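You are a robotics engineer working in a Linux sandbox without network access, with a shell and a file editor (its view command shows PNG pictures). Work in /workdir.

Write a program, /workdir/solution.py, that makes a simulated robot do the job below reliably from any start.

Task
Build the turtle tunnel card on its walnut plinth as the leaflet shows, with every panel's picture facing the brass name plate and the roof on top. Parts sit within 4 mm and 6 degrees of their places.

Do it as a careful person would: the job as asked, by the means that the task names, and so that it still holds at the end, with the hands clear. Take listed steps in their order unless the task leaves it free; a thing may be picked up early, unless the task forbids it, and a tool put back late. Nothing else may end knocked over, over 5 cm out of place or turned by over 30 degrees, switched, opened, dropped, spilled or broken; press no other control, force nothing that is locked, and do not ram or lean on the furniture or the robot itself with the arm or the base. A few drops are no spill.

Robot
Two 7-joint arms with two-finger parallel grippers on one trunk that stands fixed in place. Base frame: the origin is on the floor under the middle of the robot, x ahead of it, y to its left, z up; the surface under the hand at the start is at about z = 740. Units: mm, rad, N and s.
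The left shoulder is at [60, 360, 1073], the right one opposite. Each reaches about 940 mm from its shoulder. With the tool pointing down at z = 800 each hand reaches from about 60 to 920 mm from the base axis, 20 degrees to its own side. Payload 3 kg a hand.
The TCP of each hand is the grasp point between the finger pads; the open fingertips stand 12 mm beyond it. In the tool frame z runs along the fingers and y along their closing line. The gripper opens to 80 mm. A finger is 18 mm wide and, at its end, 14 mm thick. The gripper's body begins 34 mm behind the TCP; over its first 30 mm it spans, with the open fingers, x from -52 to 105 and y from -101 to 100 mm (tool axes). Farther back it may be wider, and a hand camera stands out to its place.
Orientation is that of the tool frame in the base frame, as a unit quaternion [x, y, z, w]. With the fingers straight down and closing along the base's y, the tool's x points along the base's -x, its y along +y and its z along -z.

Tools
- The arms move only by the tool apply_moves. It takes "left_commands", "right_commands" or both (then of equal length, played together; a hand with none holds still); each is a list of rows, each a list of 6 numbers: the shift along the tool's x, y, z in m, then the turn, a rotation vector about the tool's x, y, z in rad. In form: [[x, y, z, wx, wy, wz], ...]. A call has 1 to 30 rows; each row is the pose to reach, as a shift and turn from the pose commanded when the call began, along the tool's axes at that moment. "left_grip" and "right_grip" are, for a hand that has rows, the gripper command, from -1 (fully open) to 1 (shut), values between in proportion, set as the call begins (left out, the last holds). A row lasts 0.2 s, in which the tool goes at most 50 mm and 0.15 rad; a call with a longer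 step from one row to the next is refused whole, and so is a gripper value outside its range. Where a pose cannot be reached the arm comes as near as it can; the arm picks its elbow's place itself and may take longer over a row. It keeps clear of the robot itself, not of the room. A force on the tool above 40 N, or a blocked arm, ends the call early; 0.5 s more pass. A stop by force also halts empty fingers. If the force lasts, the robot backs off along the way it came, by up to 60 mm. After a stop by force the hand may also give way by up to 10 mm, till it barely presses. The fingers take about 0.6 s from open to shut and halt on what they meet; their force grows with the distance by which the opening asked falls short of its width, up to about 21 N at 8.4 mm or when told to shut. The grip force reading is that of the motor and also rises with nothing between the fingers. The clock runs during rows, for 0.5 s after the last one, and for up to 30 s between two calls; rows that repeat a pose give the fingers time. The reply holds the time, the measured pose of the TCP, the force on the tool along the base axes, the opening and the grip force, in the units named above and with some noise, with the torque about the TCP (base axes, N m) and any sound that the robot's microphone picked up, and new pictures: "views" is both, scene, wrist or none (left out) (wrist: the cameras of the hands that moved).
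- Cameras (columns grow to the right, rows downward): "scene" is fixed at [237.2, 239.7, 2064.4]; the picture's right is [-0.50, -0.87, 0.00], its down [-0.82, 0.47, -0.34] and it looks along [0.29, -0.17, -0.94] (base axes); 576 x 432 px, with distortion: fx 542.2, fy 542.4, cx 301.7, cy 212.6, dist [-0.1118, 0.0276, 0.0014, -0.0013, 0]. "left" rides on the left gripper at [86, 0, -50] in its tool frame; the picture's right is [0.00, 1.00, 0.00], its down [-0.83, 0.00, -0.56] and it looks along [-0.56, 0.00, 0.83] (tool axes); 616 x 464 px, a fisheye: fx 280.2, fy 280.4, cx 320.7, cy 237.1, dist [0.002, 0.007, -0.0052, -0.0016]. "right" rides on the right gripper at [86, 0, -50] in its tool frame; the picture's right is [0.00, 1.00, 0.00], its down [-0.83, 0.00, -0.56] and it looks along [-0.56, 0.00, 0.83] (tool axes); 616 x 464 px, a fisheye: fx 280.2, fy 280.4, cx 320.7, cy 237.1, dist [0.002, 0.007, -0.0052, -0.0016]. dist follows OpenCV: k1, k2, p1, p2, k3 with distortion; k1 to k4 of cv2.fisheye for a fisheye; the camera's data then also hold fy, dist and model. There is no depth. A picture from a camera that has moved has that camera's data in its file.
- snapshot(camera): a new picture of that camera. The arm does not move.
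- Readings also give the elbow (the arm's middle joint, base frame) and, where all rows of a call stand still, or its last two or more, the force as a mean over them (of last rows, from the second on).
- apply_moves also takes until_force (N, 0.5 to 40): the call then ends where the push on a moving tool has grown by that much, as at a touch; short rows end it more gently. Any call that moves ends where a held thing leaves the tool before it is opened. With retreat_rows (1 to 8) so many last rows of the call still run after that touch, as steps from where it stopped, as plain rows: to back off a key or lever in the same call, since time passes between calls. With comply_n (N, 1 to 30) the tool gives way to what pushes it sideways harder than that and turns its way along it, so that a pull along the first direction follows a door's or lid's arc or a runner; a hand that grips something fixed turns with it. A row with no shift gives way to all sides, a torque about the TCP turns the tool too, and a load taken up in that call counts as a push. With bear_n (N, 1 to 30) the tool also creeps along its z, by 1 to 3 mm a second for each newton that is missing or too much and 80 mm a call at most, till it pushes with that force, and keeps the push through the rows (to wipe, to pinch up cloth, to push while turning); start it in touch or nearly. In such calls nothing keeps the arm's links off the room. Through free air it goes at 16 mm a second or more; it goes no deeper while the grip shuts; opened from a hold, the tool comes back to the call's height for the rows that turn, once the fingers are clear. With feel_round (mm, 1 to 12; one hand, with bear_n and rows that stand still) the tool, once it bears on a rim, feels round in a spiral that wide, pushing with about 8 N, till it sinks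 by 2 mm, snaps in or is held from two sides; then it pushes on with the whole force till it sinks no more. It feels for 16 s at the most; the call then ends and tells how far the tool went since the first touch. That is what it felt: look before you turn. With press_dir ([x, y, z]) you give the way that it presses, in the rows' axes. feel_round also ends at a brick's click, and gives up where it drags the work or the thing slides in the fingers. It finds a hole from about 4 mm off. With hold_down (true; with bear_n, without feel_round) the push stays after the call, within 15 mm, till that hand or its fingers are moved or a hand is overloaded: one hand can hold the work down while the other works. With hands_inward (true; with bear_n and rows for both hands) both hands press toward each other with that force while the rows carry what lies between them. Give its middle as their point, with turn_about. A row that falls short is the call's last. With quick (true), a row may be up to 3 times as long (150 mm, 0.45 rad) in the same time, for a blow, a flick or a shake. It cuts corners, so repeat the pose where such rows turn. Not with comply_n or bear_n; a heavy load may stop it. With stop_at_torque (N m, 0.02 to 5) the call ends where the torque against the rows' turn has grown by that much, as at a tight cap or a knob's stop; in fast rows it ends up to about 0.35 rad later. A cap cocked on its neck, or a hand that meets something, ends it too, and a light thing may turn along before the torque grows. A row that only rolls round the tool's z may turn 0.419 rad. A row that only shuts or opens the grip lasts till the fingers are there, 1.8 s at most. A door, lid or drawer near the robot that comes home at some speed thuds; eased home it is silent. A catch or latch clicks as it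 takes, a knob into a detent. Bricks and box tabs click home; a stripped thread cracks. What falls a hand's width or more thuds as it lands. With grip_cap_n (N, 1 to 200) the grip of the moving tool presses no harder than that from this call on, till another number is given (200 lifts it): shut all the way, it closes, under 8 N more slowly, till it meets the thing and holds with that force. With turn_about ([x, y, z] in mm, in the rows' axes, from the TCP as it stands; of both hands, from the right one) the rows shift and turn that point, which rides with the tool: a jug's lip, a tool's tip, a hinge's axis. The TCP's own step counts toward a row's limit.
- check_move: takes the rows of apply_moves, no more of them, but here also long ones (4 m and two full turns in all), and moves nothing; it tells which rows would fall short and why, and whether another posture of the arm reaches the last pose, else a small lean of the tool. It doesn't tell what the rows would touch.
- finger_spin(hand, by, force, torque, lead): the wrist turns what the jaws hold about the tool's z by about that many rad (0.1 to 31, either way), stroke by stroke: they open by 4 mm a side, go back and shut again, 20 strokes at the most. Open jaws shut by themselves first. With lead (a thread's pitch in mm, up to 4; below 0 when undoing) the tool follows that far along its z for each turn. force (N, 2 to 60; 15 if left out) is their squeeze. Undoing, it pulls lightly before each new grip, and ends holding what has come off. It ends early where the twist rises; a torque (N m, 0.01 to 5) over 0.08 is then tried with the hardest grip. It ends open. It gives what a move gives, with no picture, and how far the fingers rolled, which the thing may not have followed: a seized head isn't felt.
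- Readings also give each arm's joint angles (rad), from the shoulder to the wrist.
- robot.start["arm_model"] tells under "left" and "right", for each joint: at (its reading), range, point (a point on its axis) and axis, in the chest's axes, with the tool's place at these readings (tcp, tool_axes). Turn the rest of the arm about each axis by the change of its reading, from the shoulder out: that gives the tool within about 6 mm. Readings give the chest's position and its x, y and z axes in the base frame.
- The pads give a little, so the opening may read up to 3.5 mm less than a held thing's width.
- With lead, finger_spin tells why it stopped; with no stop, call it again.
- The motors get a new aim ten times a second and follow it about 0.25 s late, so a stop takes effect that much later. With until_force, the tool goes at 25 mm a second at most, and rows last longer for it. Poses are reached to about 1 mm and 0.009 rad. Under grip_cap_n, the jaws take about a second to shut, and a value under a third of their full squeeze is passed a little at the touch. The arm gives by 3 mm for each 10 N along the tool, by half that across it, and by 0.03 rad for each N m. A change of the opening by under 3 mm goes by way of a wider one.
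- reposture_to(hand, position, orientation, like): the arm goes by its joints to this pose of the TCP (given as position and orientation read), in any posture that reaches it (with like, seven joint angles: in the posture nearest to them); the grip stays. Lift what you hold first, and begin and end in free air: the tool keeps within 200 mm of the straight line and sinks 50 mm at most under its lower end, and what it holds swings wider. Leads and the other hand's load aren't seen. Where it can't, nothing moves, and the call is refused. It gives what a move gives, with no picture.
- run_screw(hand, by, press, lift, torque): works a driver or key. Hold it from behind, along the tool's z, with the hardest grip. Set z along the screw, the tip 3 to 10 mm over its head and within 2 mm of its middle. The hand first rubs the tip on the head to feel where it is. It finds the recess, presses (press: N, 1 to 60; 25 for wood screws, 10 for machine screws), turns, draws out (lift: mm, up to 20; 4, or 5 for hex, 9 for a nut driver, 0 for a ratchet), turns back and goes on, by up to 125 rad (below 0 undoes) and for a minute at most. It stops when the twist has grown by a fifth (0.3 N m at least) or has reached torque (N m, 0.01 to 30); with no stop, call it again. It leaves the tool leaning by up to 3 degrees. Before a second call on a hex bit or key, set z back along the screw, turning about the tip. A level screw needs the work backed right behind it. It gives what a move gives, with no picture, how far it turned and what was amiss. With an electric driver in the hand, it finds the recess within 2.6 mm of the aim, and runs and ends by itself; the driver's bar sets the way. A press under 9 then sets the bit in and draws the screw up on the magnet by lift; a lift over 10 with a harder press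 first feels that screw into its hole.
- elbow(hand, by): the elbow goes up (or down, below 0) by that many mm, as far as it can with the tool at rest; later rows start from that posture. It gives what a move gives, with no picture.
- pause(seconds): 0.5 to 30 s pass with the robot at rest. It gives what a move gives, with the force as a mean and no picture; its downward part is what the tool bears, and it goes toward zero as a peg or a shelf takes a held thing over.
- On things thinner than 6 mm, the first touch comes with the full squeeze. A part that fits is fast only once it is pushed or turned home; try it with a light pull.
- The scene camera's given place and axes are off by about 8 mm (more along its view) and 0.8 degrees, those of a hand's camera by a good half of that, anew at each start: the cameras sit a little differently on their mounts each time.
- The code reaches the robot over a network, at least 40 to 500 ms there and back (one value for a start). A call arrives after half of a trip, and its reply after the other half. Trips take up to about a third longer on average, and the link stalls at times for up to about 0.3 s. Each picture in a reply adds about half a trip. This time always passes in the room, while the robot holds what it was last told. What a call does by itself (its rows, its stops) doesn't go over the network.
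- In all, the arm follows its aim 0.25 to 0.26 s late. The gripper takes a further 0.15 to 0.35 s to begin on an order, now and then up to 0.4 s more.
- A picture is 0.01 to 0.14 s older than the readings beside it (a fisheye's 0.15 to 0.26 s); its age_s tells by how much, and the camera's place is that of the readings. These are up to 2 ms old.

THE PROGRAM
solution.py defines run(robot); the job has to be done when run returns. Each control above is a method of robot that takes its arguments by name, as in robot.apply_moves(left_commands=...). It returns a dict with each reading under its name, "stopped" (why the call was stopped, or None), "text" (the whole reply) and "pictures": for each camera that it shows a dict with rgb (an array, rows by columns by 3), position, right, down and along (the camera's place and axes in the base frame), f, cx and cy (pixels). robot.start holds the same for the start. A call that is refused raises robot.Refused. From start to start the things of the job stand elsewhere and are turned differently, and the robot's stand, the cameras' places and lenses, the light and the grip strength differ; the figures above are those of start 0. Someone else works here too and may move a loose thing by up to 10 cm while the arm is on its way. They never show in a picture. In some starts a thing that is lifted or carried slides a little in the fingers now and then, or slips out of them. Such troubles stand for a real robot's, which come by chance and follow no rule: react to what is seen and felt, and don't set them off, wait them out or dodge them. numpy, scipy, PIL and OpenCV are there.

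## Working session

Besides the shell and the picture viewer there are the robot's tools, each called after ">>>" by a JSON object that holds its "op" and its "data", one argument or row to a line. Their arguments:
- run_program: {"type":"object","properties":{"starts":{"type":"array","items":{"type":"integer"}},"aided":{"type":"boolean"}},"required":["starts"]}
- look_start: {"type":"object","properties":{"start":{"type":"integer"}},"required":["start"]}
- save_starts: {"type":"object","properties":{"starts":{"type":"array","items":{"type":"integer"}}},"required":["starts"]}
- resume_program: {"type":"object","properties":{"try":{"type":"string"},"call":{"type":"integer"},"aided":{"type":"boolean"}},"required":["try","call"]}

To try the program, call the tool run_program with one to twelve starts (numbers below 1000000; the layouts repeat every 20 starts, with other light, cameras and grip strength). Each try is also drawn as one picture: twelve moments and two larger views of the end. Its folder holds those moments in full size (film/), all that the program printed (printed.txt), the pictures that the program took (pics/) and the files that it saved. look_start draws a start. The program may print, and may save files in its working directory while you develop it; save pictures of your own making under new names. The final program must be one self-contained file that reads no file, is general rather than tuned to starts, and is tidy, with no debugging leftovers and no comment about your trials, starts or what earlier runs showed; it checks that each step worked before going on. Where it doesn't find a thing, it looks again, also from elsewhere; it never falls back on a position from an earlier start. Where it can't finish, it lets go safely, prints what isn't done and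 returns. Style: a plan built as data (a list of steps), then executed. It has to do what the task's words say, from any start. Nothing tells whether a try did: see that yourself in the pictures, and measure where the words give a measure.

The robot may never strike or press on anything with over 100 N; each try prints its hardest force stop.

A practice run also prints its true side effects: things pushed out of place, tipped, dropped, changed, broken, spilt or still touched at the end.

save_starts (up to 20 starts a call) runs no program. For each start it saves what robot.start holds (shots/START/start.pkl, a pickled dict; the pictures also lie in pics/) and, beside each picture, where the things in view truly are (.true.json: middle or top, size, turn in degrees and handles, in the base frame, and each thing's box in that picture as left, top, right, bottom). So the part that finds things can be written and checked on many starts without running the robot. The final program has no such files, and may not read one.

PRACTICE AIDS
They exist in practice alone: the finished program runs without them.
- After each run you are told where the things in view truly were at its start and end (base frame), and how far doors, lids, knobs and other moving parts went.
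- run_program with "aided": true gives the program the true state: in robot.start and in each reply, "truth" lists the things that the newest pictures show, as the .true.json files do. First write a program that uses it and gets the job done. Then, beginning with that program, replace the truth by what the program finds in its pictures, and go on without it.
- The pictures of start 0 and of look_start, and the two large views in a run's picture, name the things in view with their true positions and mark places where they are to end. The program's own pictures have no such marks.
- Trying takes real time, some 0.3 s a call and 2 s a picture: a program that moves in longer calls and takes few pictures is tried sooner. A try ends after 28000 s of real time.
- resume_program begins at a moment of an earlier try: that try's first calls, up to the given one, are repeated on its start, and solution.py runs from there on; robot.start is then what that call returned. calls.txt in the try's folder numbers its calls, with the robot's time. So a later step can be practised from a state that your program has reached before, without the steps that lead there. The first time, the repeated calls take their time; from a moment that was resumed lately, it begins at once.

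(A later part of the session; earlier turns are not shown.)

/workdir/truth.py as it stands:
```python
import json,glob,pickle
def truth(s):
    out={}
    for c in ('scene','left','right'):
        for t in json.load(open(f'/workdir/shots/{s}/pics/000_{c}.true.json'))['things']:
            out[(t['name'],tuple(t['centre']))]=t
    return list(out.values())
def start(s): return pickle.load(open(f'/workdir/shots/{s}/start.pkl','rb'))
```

View /tmp/scenes0.png

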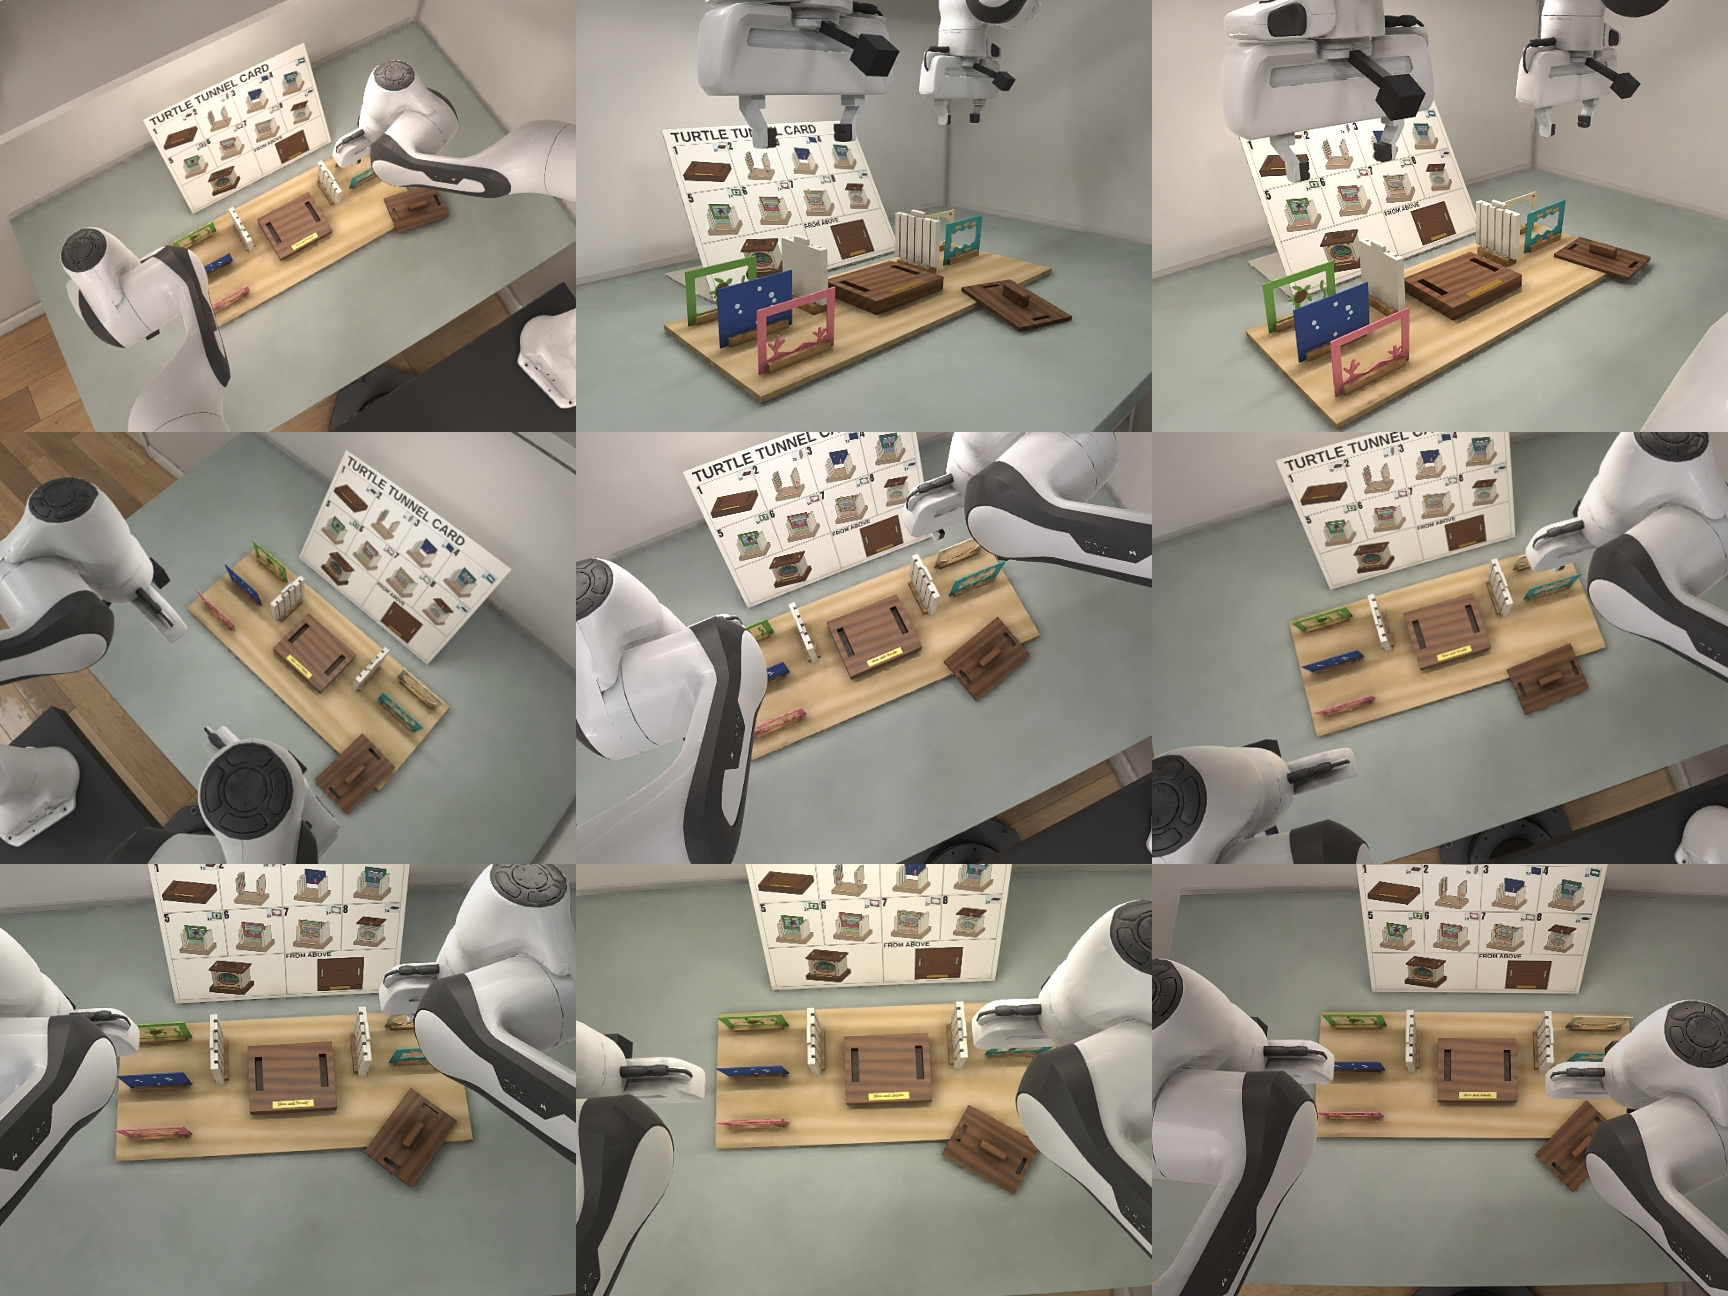

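View /tmp/z.png

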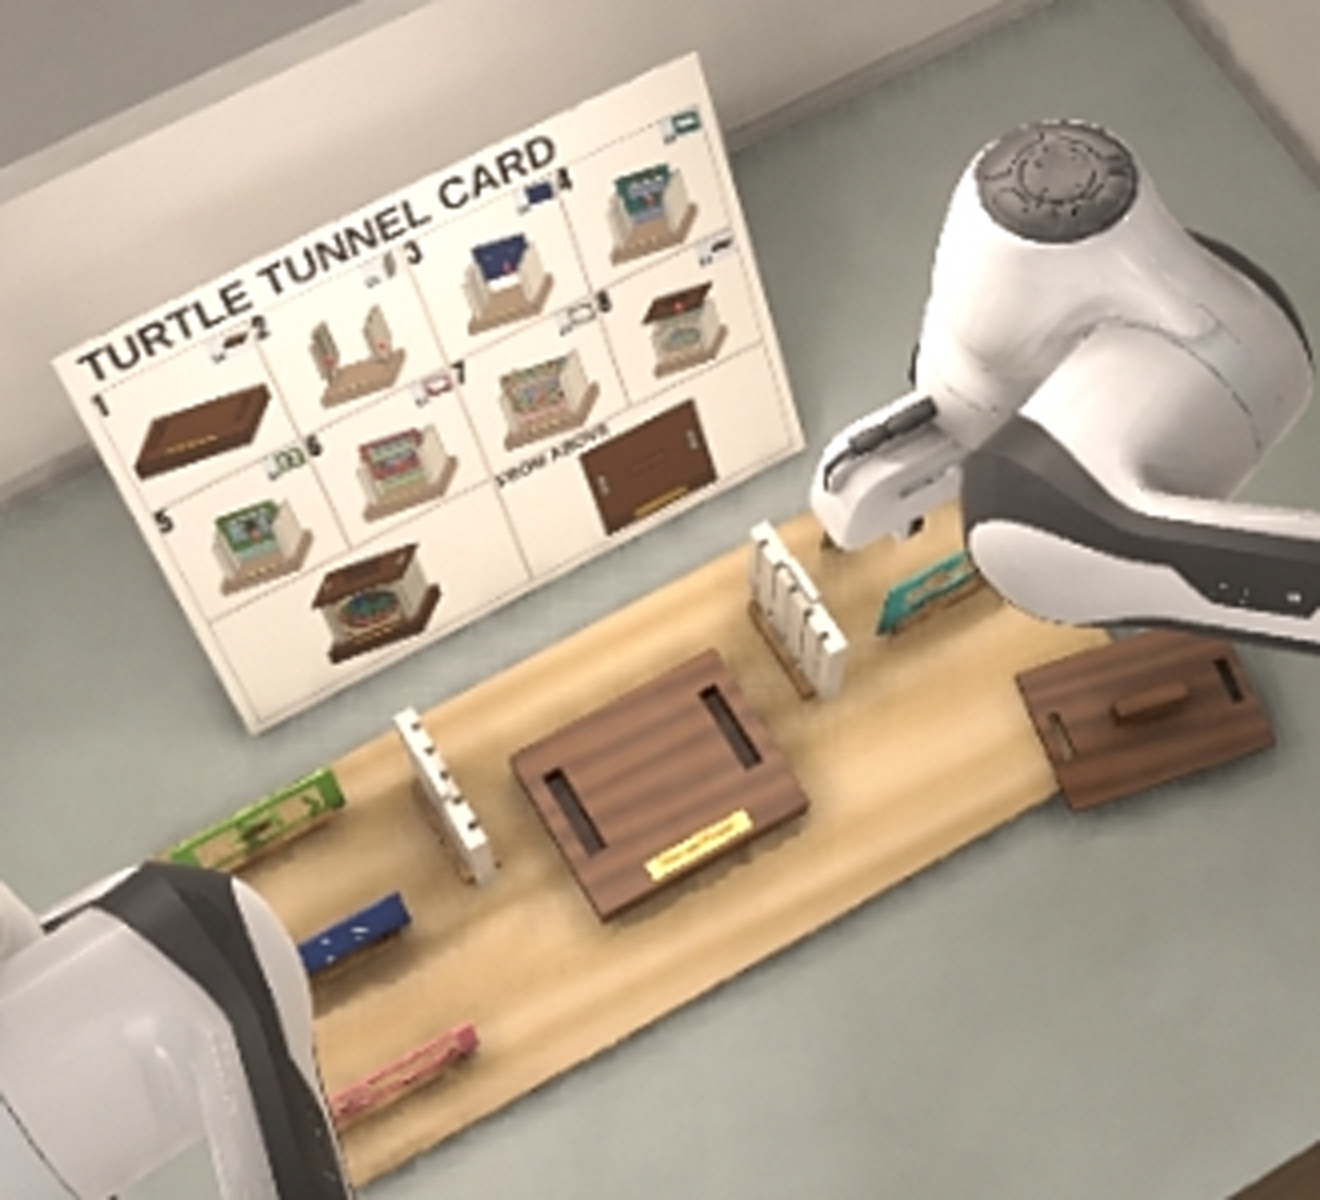

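>>> {"op": "look_start", "data": {
  "start": 1
}}

```text
t: 0.0
left_position: [467.7, 344.9, 1027.0]
left_orientation: [0.0, 1.0, 0.0, 0.0]
left_contact_force: [-1.1, 1.0, -0.4]
left_wrist_torque: [-0.05, 0.0, -0.01]
left_gripper_width: 79.6
left_grip_force: 0.1
left_joint angles: [0.033, -0.37, 0.005, 2.581, 0.002, 0.93, 0.035]
left_elbow: [24.9, 361.7, 1395.0]
right_position: [678.5, -168.8, 1019.4]
right_orientation: [0.0, 1.0, 0.0, 0.0]
right_contact_force: [-0.4, -0.4, 0.2]
right_wrist_torque: [-0.02, -0.02, 0.0]
right_gripper_width: 79.9
right_grip_force: 0.0
right_joint angles: [0.225, 0.344, 0.084, 1.74, -0.033, 1.059, 0.319]
right_elbow: [236.3, -310.5, 1342.6]
chest position: [-0.0, -0.0, 1072.9]
chest axes: [[1.0, 0.0, 0.0], [0.0, 1.0, 0.0], [0.0, 0.0, 1.0]]
pictures: runs/002_start1/pics/000_scene.png, runs/002_start1/pics/000_right.png, runs/002_start1/pics/000_left.png
```

```bash
cd /workdir; python3 -c "
from truth import *
import numpy as np,cv2
ims=[start(s)['pictures']['scene']['rgb'] for s in range(20)]
g=np.vstack([np.hstack(ims[8+r*4:8+r*4+4]) for r in range(3)])
cv2.imwrite(f'/tmp/scenes1.png',g[:,:,::-1])
im=ims[1][160:410,80:510]
cv2.imwrite('/tmp/z.png',cv2.resize(im,None,fx=4,fy=4,interpolation=cv2.INTER_CUBIC)[:,:,::-1])
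"
```

```text
(no output)
```

View /tmp/scenes1.png

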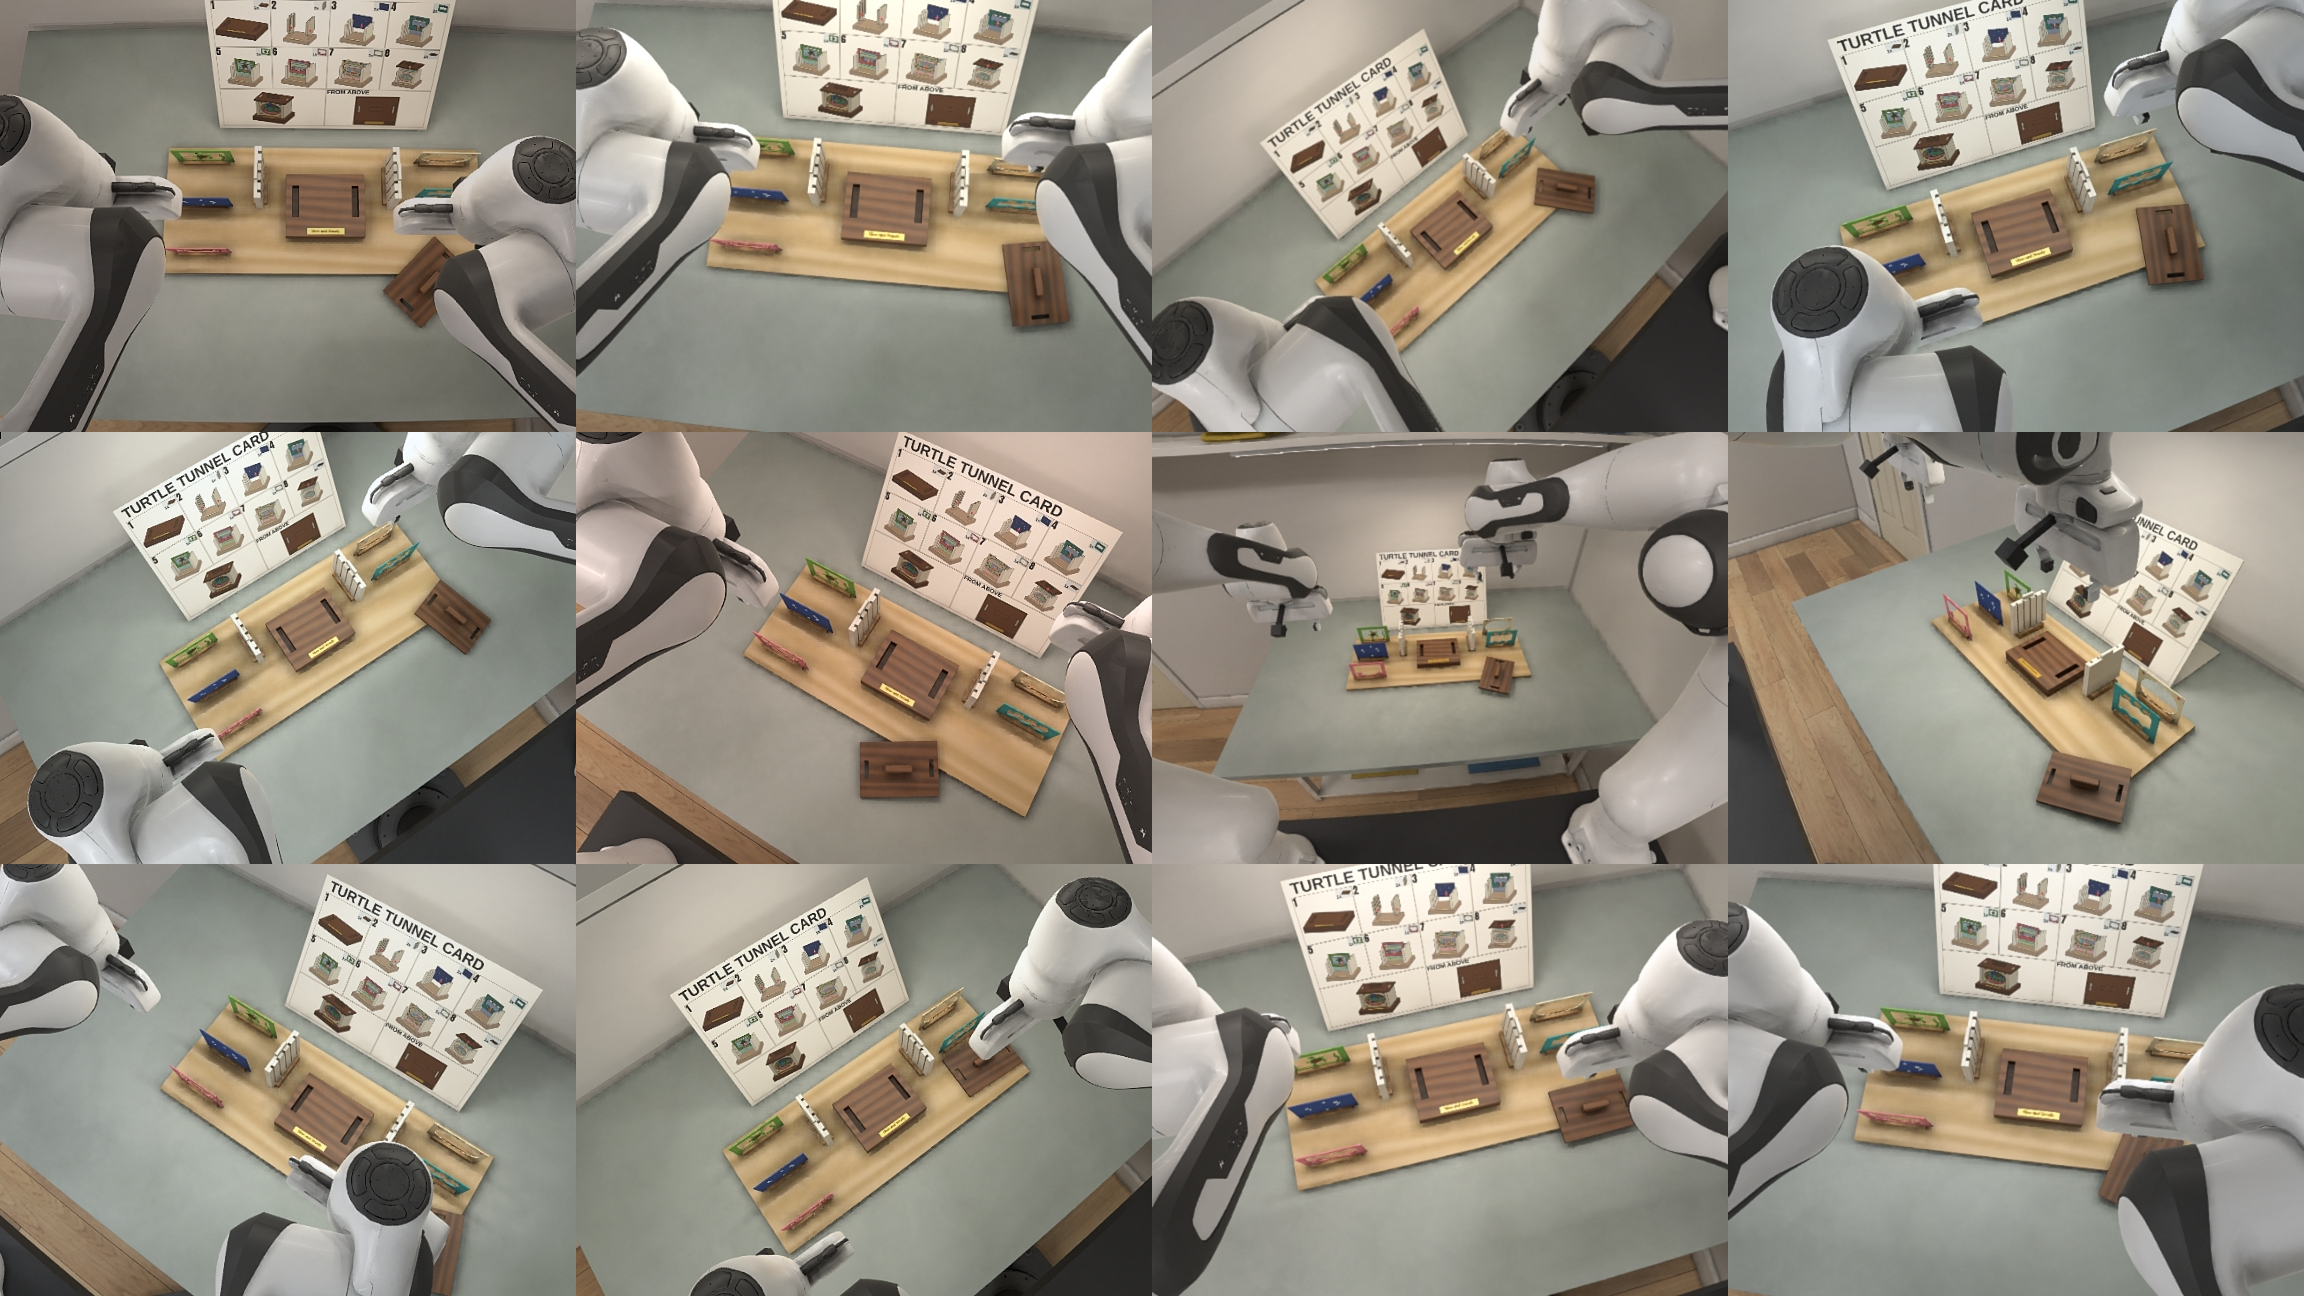

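View /tmp/z.png

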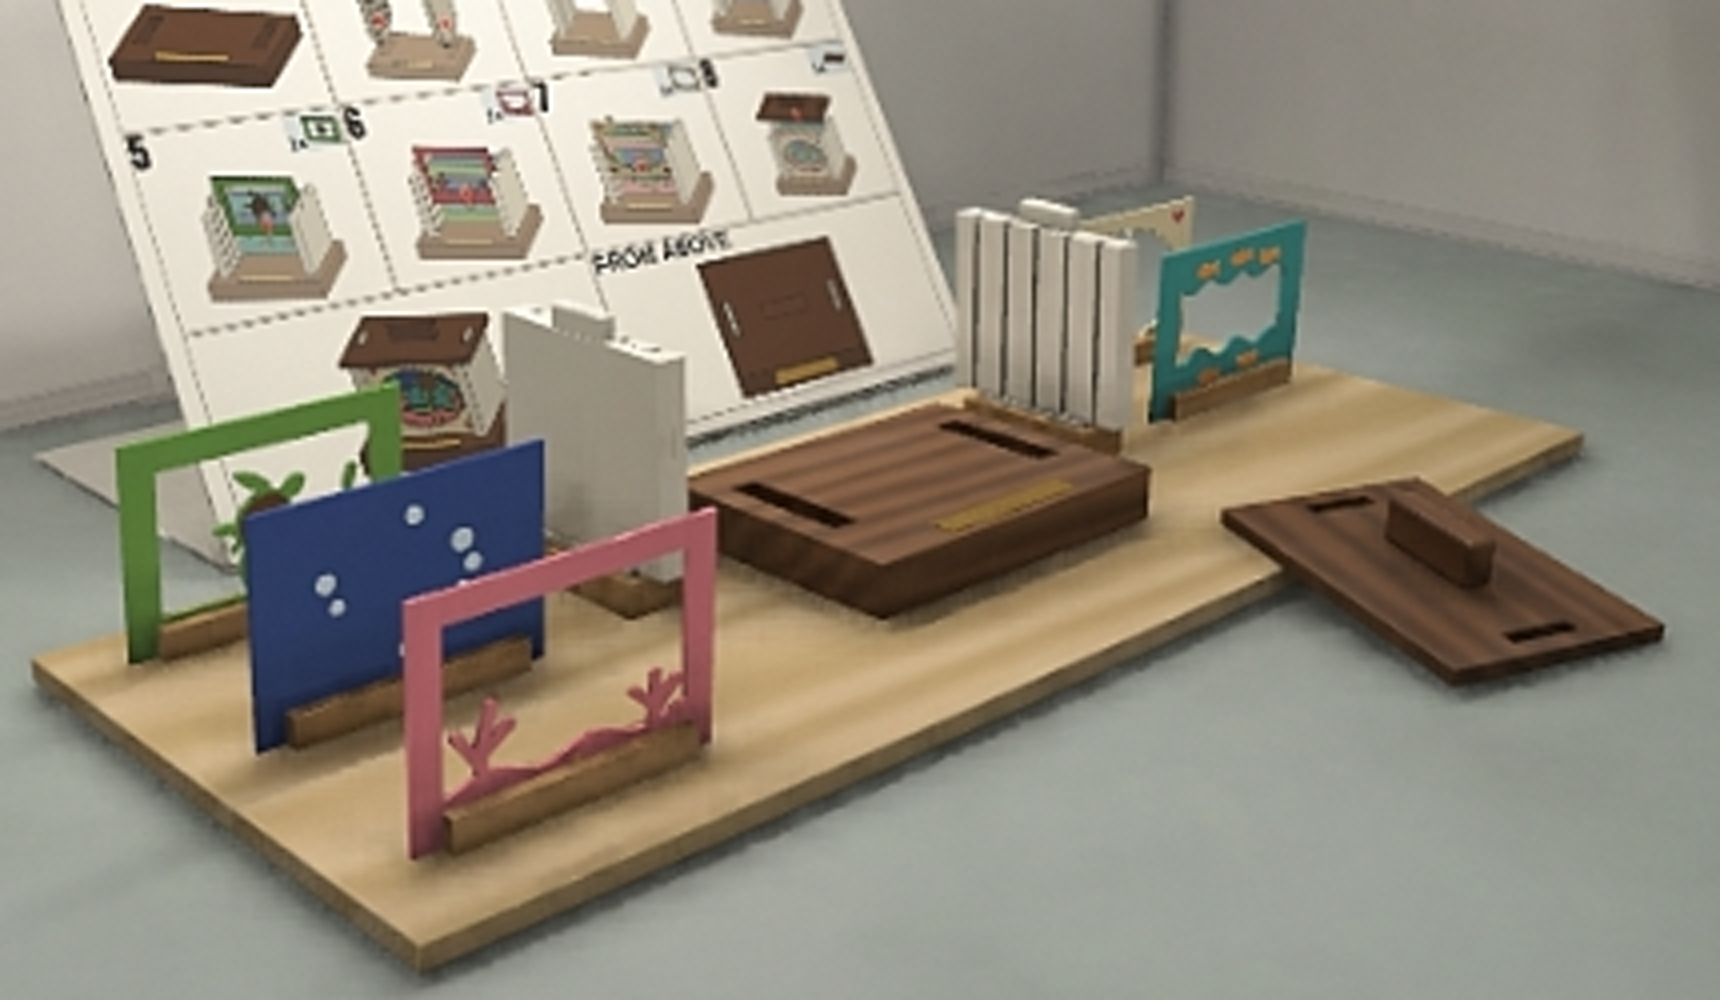

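```bash
cd /workdir; mkdir -p dev; cat > dev/base.py <<'E'
import numpy as np, cv2, pickle, os, time
from scipy.spatial.transform import Rotation as Rot, Slerp
DOWN=np.diag([-1.,1.,-1.])
def Rz(d): return Rot.from_euler('z',d,degrees=True).as_matrix()
def Ry(d): return Rot.from_euler('y',d,degrees=True).as_matrix()
def Rx(d): return Rot.from_euler('x',d,degrees=True).as_matrix()
class Arm:
    def __init__(s,robot,side):
        s.robot=robot; s.side=side; s.read(robot.start); s.cp,s.cR=s.p.copy(),s.R.copy(); s.n=0
    def read(s,r):
        s.r=r
        s.p=np.array(r[s.side+'_position'],float); s.R=Rot.from_quat(r[s.side+'_orientation']).as_matrix()
        s.F=np.array(r[s.side+'_contact_force'],float); s.w=r[s.side+'_gripper_width']
    def rows(s,p,R,step=40,turn=0.13):
        d=s.cR.T@(np.array(p,float)-s.cp); w=Rot.from_matrix(s.cR.T@R).as_rotvec()
        n=max(1,int(np.ceil(max(np.linalg.norm(d)/step,np.linalg.norm(w)/turn))))
        return d,w,n
    def go(s,p,R=None,grip=None,step=40,turn=0.13,hold=0,**kw):
        R=s.cR if R is None else R
        p=np.array(p,float)
        while True:
            d,w,n=s.rows(p,R,step,turn)
            m=min(n,30-hold)
            rows=[list(d*k/n/1000)+list(w*k/n) for k in range(1,m+1)]
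            if m==n: rows+= [rows[-1]]*hold
            a={s.side+'_commands':rows}
            if grip is not None: a[s.side+'_grip']=grip
            r=s.robot.apply_moves(**a,**kw); s.read(r)
            if r['stopped']:
                print('STOP',r['stopped']); s.cp,s.cR=s.p.copy(),s.R.copy(); return r
            s.cp=s.cp+s.cR@(d*m/n); s.cR=s.cR@Rot.from_rotvec(w*m/n).as_matrix()
            if m==n: return r
    def snap(s,name):
        r=s.robot.snapshot(camera=s.side); s.read(r)
        pic=dict(r['pictures'][s.side]); pic['tcp']=s.p; pic['R']=s.R; pic['truth']=r.get('truth'); pic['w']=s.w; pic['side']=s.side
        pickle.dump(pic,open(f'{name}.pkl','wb'))
        print(name,'err',np.round(s.p-s.cp,2),np.round(Rot.from_matrix(s.R@s.cR.T).as_rotvec(),4),s.r[s.side+'_joint angles'])
        return pic
E
cat > dev/ex1.py <<'E'
def run(robot):
    print(os.getcwd(), os.listdir('.'))
    print(robot.start.get('truth'))
    L=Arm(robot,'left'); R=Arm(robot,'right')
    R.go([550,-350,1050],DOWN)
    # leaflet
    for i,(y,x,z) in enumerate([(140,850,1010),(-70,850,1010),(140,800,950),(-70,800,950),(30,770,920)]):
        L.go([x-40,y,z+10],Ry(-22)@DOWN,hold=2); L.snap(f'leaf{i}')
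    print(L.r['text'])
    L.go([640,30,950],DOWN,hold=2); L.snap('a0')
    L.go([630,30,890],DOWN,hold=2); L.snap('a1')
    L.go([680,30,895],Ry(30)@DOWN,hold=2); L.snap('a2')
    L.go([672,154,900],DOWN,hold=2); L.snap('a3')
    L.go([720,154,900],Ry(30)@DOWN,hold=2); L.snap('a4')
    L.go([672,154,920],DOWN,hold=2)
    L.go([672,130,900],Rz(90)@DOWN,hold=2); L.snap('a5')
    L.go([630,262,880],Rz(90)@DOWN,hold=2); L.snap('a6')
    L.go([630,262,920],DOWN,hold=2); L.snap('a7')
    L.go([630,262,880],Rz(-90)@DOWN,hold=2); L.snap('a8')
    L.go([630,30,890],Rz(-90)@DOWN,hold=2); L.snap('a9')
    L.go([630,30,890],Rz(-90)@DOWN,hold=2,grip=1); L.snap('a10')
    L.go([550,350,1050],DOWN)
    R.go([519,-270,860],DOWN,hold=2); R.snap('r0')
    R.go([519,-270,860],Rz(80)@DOWN,hold=2); R.snap('r1')
    R.go([600,-202,900],DOWN,hold=2); R.snap('r2')
    R.go([550,-350,1050],DOWN)
E
cat dev/base.py dev/ex1.py > solution.py
```

```text
(no output)
```

>>> {"op": "run_program", "data": {
  "starts": [0],
  "aided": true
}}

```text
start 0: the program crashed; ended at 5 s after 3 calls; force stops 0; side effects: none; picture: runs/003_start0/film.png
truly, at the start (base frame, mm): grooved side wall middle [672.0, 154.0, 805.0], turned -90.0 degrees; grooved side wall middle [672.0, -94.0, 805.0], turned 90.0 degrees; cream window panel middle [720.0, -202.0, 791.0], turned -90.0 degrees; pink coral panel middle [539.0, 262.0, 791.0], turned -90.0 degrees; green turtle panel middle [720.0, 262.0, 791.0], turned -90.0 degrees; teal wave panel middle [650.0, -202.0, 791.0], turned -90.0 degrees; blue bubble panel middle [630.0, 262.0, 791.0], turned -90.0 degrees; walnut roof middle [519.0, -270.0, 764.0], turned -101.0 degrees; walnut plinth middle [629.0, 30.0, 763.0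], turned -90.0 degrees; tunnel card board middle [627.0, 30.0, 752.0], turned -90.0 degrees; tunnel card leaflet middle [892.0, 30.0, 873.0], turned -90.0 degrees
truly, at the end (base frame, mm): grooved side wall middle [672.0, 154.0, 805.0], turned -90.0 degrees; grooved side wall middle [672.0, -94.0, 805.0], turned 90.0 degrees; cream window panel middle [720.0, -202.0, 791.0], turned -90.0 degrees; pink coral panel middle [539.0, 262.0, 791.0], turned -90.0 degrees; green turtle panel middle [720.0, 262.0, 791.0], turned -90.0 degrees; teal wave panel middle [650.0, -202.0, 791.0], turned -90.0 degrees; blue bubble panel middle [630.0, 262.0, 791.0], turned -90.0 degrees; walnut roof middle [519.0, -270.0, 764.0], turned -101.0 degrees; tunnel card leaflet middle [892.0, 30.0, 873.0], turned -90.0 degrees; walnut plinth middle [629.0, 30.0, 763.0], turned -90.0 degrees; tunnel card board middle [627.0, 30.0, 752.0], turned -90.0 degrees
/workdir/runs/003_start0 ['.link', 'solution.py', 'printed.txt', 'pics']
[{'name': 'grooved side wall', 'centre': [672.0, 154.0, 805.0], 'size': [12.0, 96.0, 108.0], 'yaw': -90.0, 'tilt': 0, 'foot_top_z': [751.0, 859.0]}, {'name': 'grooved side wall', 'centre': [672.0, -94.0, 805.0], 'size': [12.0, 96.0, 108.0], 'yaw': 90.0, 'tilt': 0, 'foot_top_z': [751.0, 859.0]}, {'name': 'cream window panel', 'centre': [720.0, -202.0, 791.0], 'size': [110.0, 2.0, 80.0], 'yaw': -90.0, 'tilt': 4, 'foot_top_z': [751.0, 831.0]}, {'name': 'pink coral panel', 'centre': [539.0, 262.0, 791.0], 'size': [110.0, 2.0, 80.0], 'yaw': -90.0, 'tilt': 4, 'foot_top_z': [751.0, 831.0]}, {'name': 'green turtle panel', 'centre': [720.0, 262.0, 791.0], 'size': [110.0, 2.0, 80.0], 'yaw': -90.0, 'tilt': 3, 'foot_top_z': [751.0, 831.0]}, {'name': 'teal wave panel', 'centre':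 [650.0, -202.0, 791.0], 'size': [110.0, 2.0, 80.0], 'yaw': -90.0, 'tilt': 4, 'foot_top_z': [751.0, 831.0]}, {'name': 'blue bubble panel', 'centre': [630.0, 262.0, 791.0], 'size': [110.0, 2.0, 80.0], 'yaw': -90.0, 'tilt': 3, 'foot_top_z': [751.0, 831.0]}, {'name': 'walnut roof', 'centre': [519.0, -270.0, 764.0], 'size': [144.0, 100.0, 27.0], 'yaw': -101.0, 'tilt': 0, 'foot_top_z': [751.0, 778.0]}, {'name': 'walnut plinth', 'centre': [629.0, 30.0, 763.0], 'size': [150.0, 121.0, 24.0], 'yaw': -90.0, 'tilt': 0, 'foot_top_z': [751.0, 775.0]}, {'name': 'tunnel card board', 'centre': [627.0, 30.0, 752.0], 'size': [620.0, 250.0, 25.0], 'yaw': -90.0, 'tilt': 0, 'foot_top_z': [740.0, 765.0]}, {'name': 'tunnel card leaflet', 'centre': [892.0, 30.0, 873.0], 'size': [420.0, 193.0, 265.0], 'yaw': -90.0, 'tilt': 0, 'foot_top_z': [740.0, 1005.0]}]
Traceback (most recent call last):
  File "solution.py", line 46, in run
    L.go([x-40,y,z+10],Ry(-22)@DOWN,hold=2); L.snap(f'leaf{i}')
                                             ~~~~~~^^^^^^^^^^^^
  File "solution.py", line 34, in snap
    r=s.robot.snapshot(camera=s.side); s.read(r)
                                       ~~~~~~^^^
  File "solution.py", line 12, in read
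    s.p=np.array(r[s.side+'_position'],float); s.R=Rot.from_quat(r[s.side+'_orientation']).as_matrix()
                 ~^^^^^^^^^^^^^^^^^^^^
KeyError: 'left_position'
```

```bash
cd /workdir; sed -i 's/r=s.robot.snapshot(camera=s.side); s.read(r)/r=s.robot.snapshot(camera=s.side)/' dev/base.py; sed -i '/print(os.getcwd/d;/start.get/d' dev/ex1.py; cat dev/base.py dev/ex1.py > solution.py
```

```text
(no output)
```

>>> {"op": "run_program", "data": {
  "starts": [0],
  "aided": true
}}

```text
start 0: the program ran to its end; ended at 65 s after 42 calls; force stops 0; side effects: none; picture: runs/004_start0/film.png
truly, at the start (base frame, mm): grooved side wall middle [672.0, 154.0, 805.0], turned -90.0 degrees; grooved side wall middle [672.0, -94.0, 805.0], turned 90.0 degrees; cream window panel middle [720.0, -202.0, 791.0], turned -90.0 degrees; pink coral panel middle [539.0, 262.0, 791.0], turned -90.0 degrees; green turtle panel middle [720.0, 262.0, 791.0], turned -90.0 degrees; teal wave panel middle [650.0, -202.0, 791.0], turned -90.0 degrees; blue bubble panel middle [630.0, 262.0, 791.0], turned -90.0 degrees; walnut roof middle [519.0, -270.0, 764.0], turned -101.0 degrees; walnut plinth middle [629.0, 30.0, 763.0], turned -90.0 degrees; tunnel card board middle [627.0, 30.0, 752.0], turned -90.0 degrees; tunnel card leaflet middle [892.0, 30.0, 873.0], turned -90.0 degrees
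truly, at the end (base frame, mm): grooved side wall middle [672.0, 154.0, 805.0], turned -90.0 degrees; grooved side wall middle [672.0, -94.0, 805.0], turned 90.0 degrees; cream window panel middle [720.0, -202.0, 791.0], turned -90.0 degrees; pink coral panel middle [539.0, 262.0, 791.0], turned -90.0 degrees; green turtle panel middle [720.0, 262.0, 791.0], turned -90.0 degrees; teal wave panel middle [650.0, -202.0, 791.0], turned -90.0 degrees; blue bubble panel middle [630.0, 262.0, 791.0], turned -90.0 degrees; walnut roof middle [519.0, -270.0, 764.0], turned -101.0 degrees; walnut plinth middle [629.0, 30.0, 763.0], turned -90.0 degrees
8, 0.527, 0.133, 1.74, -0.337, 0.534, 0.545]
leaf3 err [-0.7 11.2  0.3] [-0.0023  0.0037  0.0016] [0.497, 0.824, 0.106, 1.216, -0.384, 0.812, 0.785]
leaf4 err [-0.9 10.6 -0.6] [-0.0039  0.0037 -0.0008] [0.358, 0.609, 0.115, 1.676, -0.435, 0.553, 0.78]
t: 15.2
left_position: [729.1, 40.6, 929.4]
left_orientation: [0.0, 0.982, -0.002, 0.189]
left_contact_force: [-0.1, -0.6, 0.6]
left_mean force: [0.11, 0.48, 0.09]
left_wrist_torque: [0.0, -0.01, 0.0]
left_gripper_width: 80.1
left_grip_force: 0.0
left_joint angles: [0.358, 0.609, 0.115, 1.676, -0.435, 0.553, 0.78]
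left_elbow: [291.3, 261.0, 1283.1]
right_position: [550.0, -349.7, 1050.5]
right_orientation: [0.0, 1.0, 0.0, 0.0]
right_contact_force: [-0.9, -0.6, 0.8]
right_mean force: [-0.26, -0.07, -0.06]
right_wrist_torque: [-0.02, -0.03, -0.03]
right_gripper_width: 79.8
right_grip_force: 0.0
right_joint angles: [0.096, -0.148, -0.073, 2.295, -0.012, 0.995, 0.03]
right_elbow: [94.4, -363.5, 1394.4]
left joints allow a turn about the tool's z of: [4.712, -2.094]
chest position: [-0.1, 0.1, 1073.1]
chest axes: [[1.0, 0.0001, 0.0], [-0.0001, 1.0, 0.0], [0.0, 0.0, 1.0]]
a0 err [-0.4 10.2  0.1] [-0.     0.     0.004] [0.262, 0.482, 0.278, 1.738, -0.157, 0.942, 0.604]
a1 err [-0.6 11.  -0.6] [0.    0.    0.004] [0.276, 0.546, 0.258, 1.805, -0.183, 0.813, 0.628]
a2 err [-0.5 10.4 -0.5] [-0.0019  0.0003  0.0005] [0.29, 1.129, 0.29, 0.731, -0.026, 1.772, 0.482]
a3 err [-0.4 11.3 -0.6] [ 0.002  0.    -0.002] [0.106, 0.497, 0.22, 1.85, -0.147, 0.812, 0.4]
a4 err [-0.1 10.7 -0.5] [-0.0024  0.0022 -0.0014] [0.152, 1.108, 0.223, 0.738, -0.049, 1.812, 0.304]
a5 err [-0.1 10.2  0.1] [-0.0042  0.0014  0.    ] [0.36, 0.506, -0.017, 1.817, 0.017, 0.819, 1.902]
a6 err [-0.2 11.   0.3] [-0.0057  0.     -0.0014] [0.218, 0.358, -0.068, 2.124, 0.045, 0.66, 1.688]
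a7 err [-0.2 10.5  0.6] [0.002 0.    0.002] [0.005, 0.286, 0.152, 2.114, -0.065, 0.747, 0.197]
a8 err [ 0.2 10.2  0. ] [0.     0.0028 0.0028] [-0.239, 0.389, 0.394, 2.115, -0.236, 0.679, -1.253]
a9 err [ 0.3 10.2  0.2] [0.0014 0.0014 0.0028] [0.127, 0.579, 0.428, 1.791, -0.311, 0.84, -0.862]
a10 err [ 0.4 10.4  0.3] [-0.      0.0028  0.0028] [0.126, 0.579, 0.428, 1.792, -0.311, 0.838, -0.864]
r0 err [ 0.8 -1.1 -0.1] [0. 0. 0.] [0.176, 0.162, 0.014, 2.508, -0.005, 0.471, 0.194]
r1 err [ 0.4 -0.6  0.2] [-0.0026  0.0031  0.0032] [0.012, 0.164, 0.173, 2.506, -0.066, 0.476, -1.157]
r2 err [ 0.8 -0.3  0.3] [-0.002  0.004  0.   ] [0.251, 0.288, 0.033, 2.168, -0.016, 0.689, 0.297]
```

```bash
cd /workdir/runs/004_start0; head -5 printed.txt; head -20 calls.txt; ls . pics | head -80; cat > /workdir/dev/mont.py <<'E'
import sys,pickle,cv2,numpy as np
def mont(names,out,cols=2,scale=1.5,flip=True,crop=None):
    ims=[]
    for n in names:
        im=pickle.load(open(n,'rb'))['rgb'][:,:,::-1] if n.endswith('.pkl') else cv2.imread(n)
        if crop: im=im[crop[1]:crop[3],crop[0]:crop[2]]
        if flip: im=im[::-1,::-1]
        ims.append(cv2.resize(np.ascontiguousarray(im),None,fx=scale,fy=scale,interpolation=cv2.INTER_CUBIC))
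    while len(ims)%cols: ims.append(ims[0]*0)
    cv2.imwrite(out,np.vstack([np.hstack(ims[i:i+cols]) for i in range(0,len(ims),cols)]))
if __name__=='__main__':
    mont(sys.argv[4:],sys.argv[1],int(sys.argv[2]),float(sys.argv[3]))
E
python3 /workdir/dev/mont.py /tmp/m.png 2 1.6 leaf0.pkl leaf1.pkl leaf2.pkl leaf3.pkl
```

```text
leaf0 err [ 1.6 -1.8  0.3] [-0.0023  0.0037  0.0016] [0.225, 0.613, 0.099, 1.435, -0.243, 0.745, 0.449]
leaf1 err [ 1.1  9.5 -0.5] [-0.0043  0.0017  0.0012] [0.529, 1.148, 0.066, 0.489, -0.274, 1.185, 0.611]
leaf2 err [ 0.6 10.3 -0.4] [-0.0043  0.0037  0.0012] [0.178, 0.527, 0.133, 1.74, -0.337, 0.534, 0.545]
leaf3 err [-0.7 11.2  0.3] [-0.0023  0.0037  0.0016] [0.497, 0.824, 0.106, 1.216, -0.384, 0.812, 0.785]
leaf4 err [-0.9 10.6 -0.6] [-0.0039  0.0037 -0.0008] [0.358, 0.609, 0.115, 1.676, -0.435, 0.553, 0.78]
1 1.9 s apply_moves
2 4.8 s apply_moves
3 5.0 s snapshot
4 7.3 s apply_moves
5 7.6 s snapshot
6 10.4 s apply_moves
7 10.7 s snapshot
8 13.1 s apply_moves
9 13.3 s snapshot
10 15.2 s apply_moves
11 15.4 s snapshot
12 17.3 s apply_moves
13 17.5 s snapshot
14 19.2 s apply_moves
15 19.5 s snapshot
16 21.8 s apply_moves
17 22.1 s snapshot
18 24.5 s apply_moves
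19 24.8 s snapshot
20 27.1 s apply_moves
.:
a0.pkl
a1.pkl
a10.pkl
a2.pkl
a3.pkl
a4.pkl
a5.pkl
a6.pkl
a7.pkl
a8.pkl
a9.pkl
calls.txt
film
film.png
leaf0.pkl
leaf1.pkl
leaf2.pkl
leaf3.pkl
leaf4.pkl
pics
printed.txt
r0.pkl
r1.pkl
r2.pkl
solution.py

pics:
000_left.json
000_left.png
000_right.json
000_right.png
000_scene.json
000_scene.png
003_left.json
003_left.png
006_left.json
006_left.png
009_left.json
009_left.png
011_left.json
011_left.png
013_left.json
013_left.png
016_left.json
016_left.png
018_left.json
018_left.png
020_left.json
020_left.png
023_left.json
023_left.png
025_left.json
025_left.png
029_left.json
029_left.png
031_left.json
031_left.png
034_left.json
034_left.png
036_left.json
036_left.png
039_left.json
039_left.png
041_left.json
041_left.png
045_right.json
045_right.png
048_right.json
048_right.png
050_right.json
050_right.png
```

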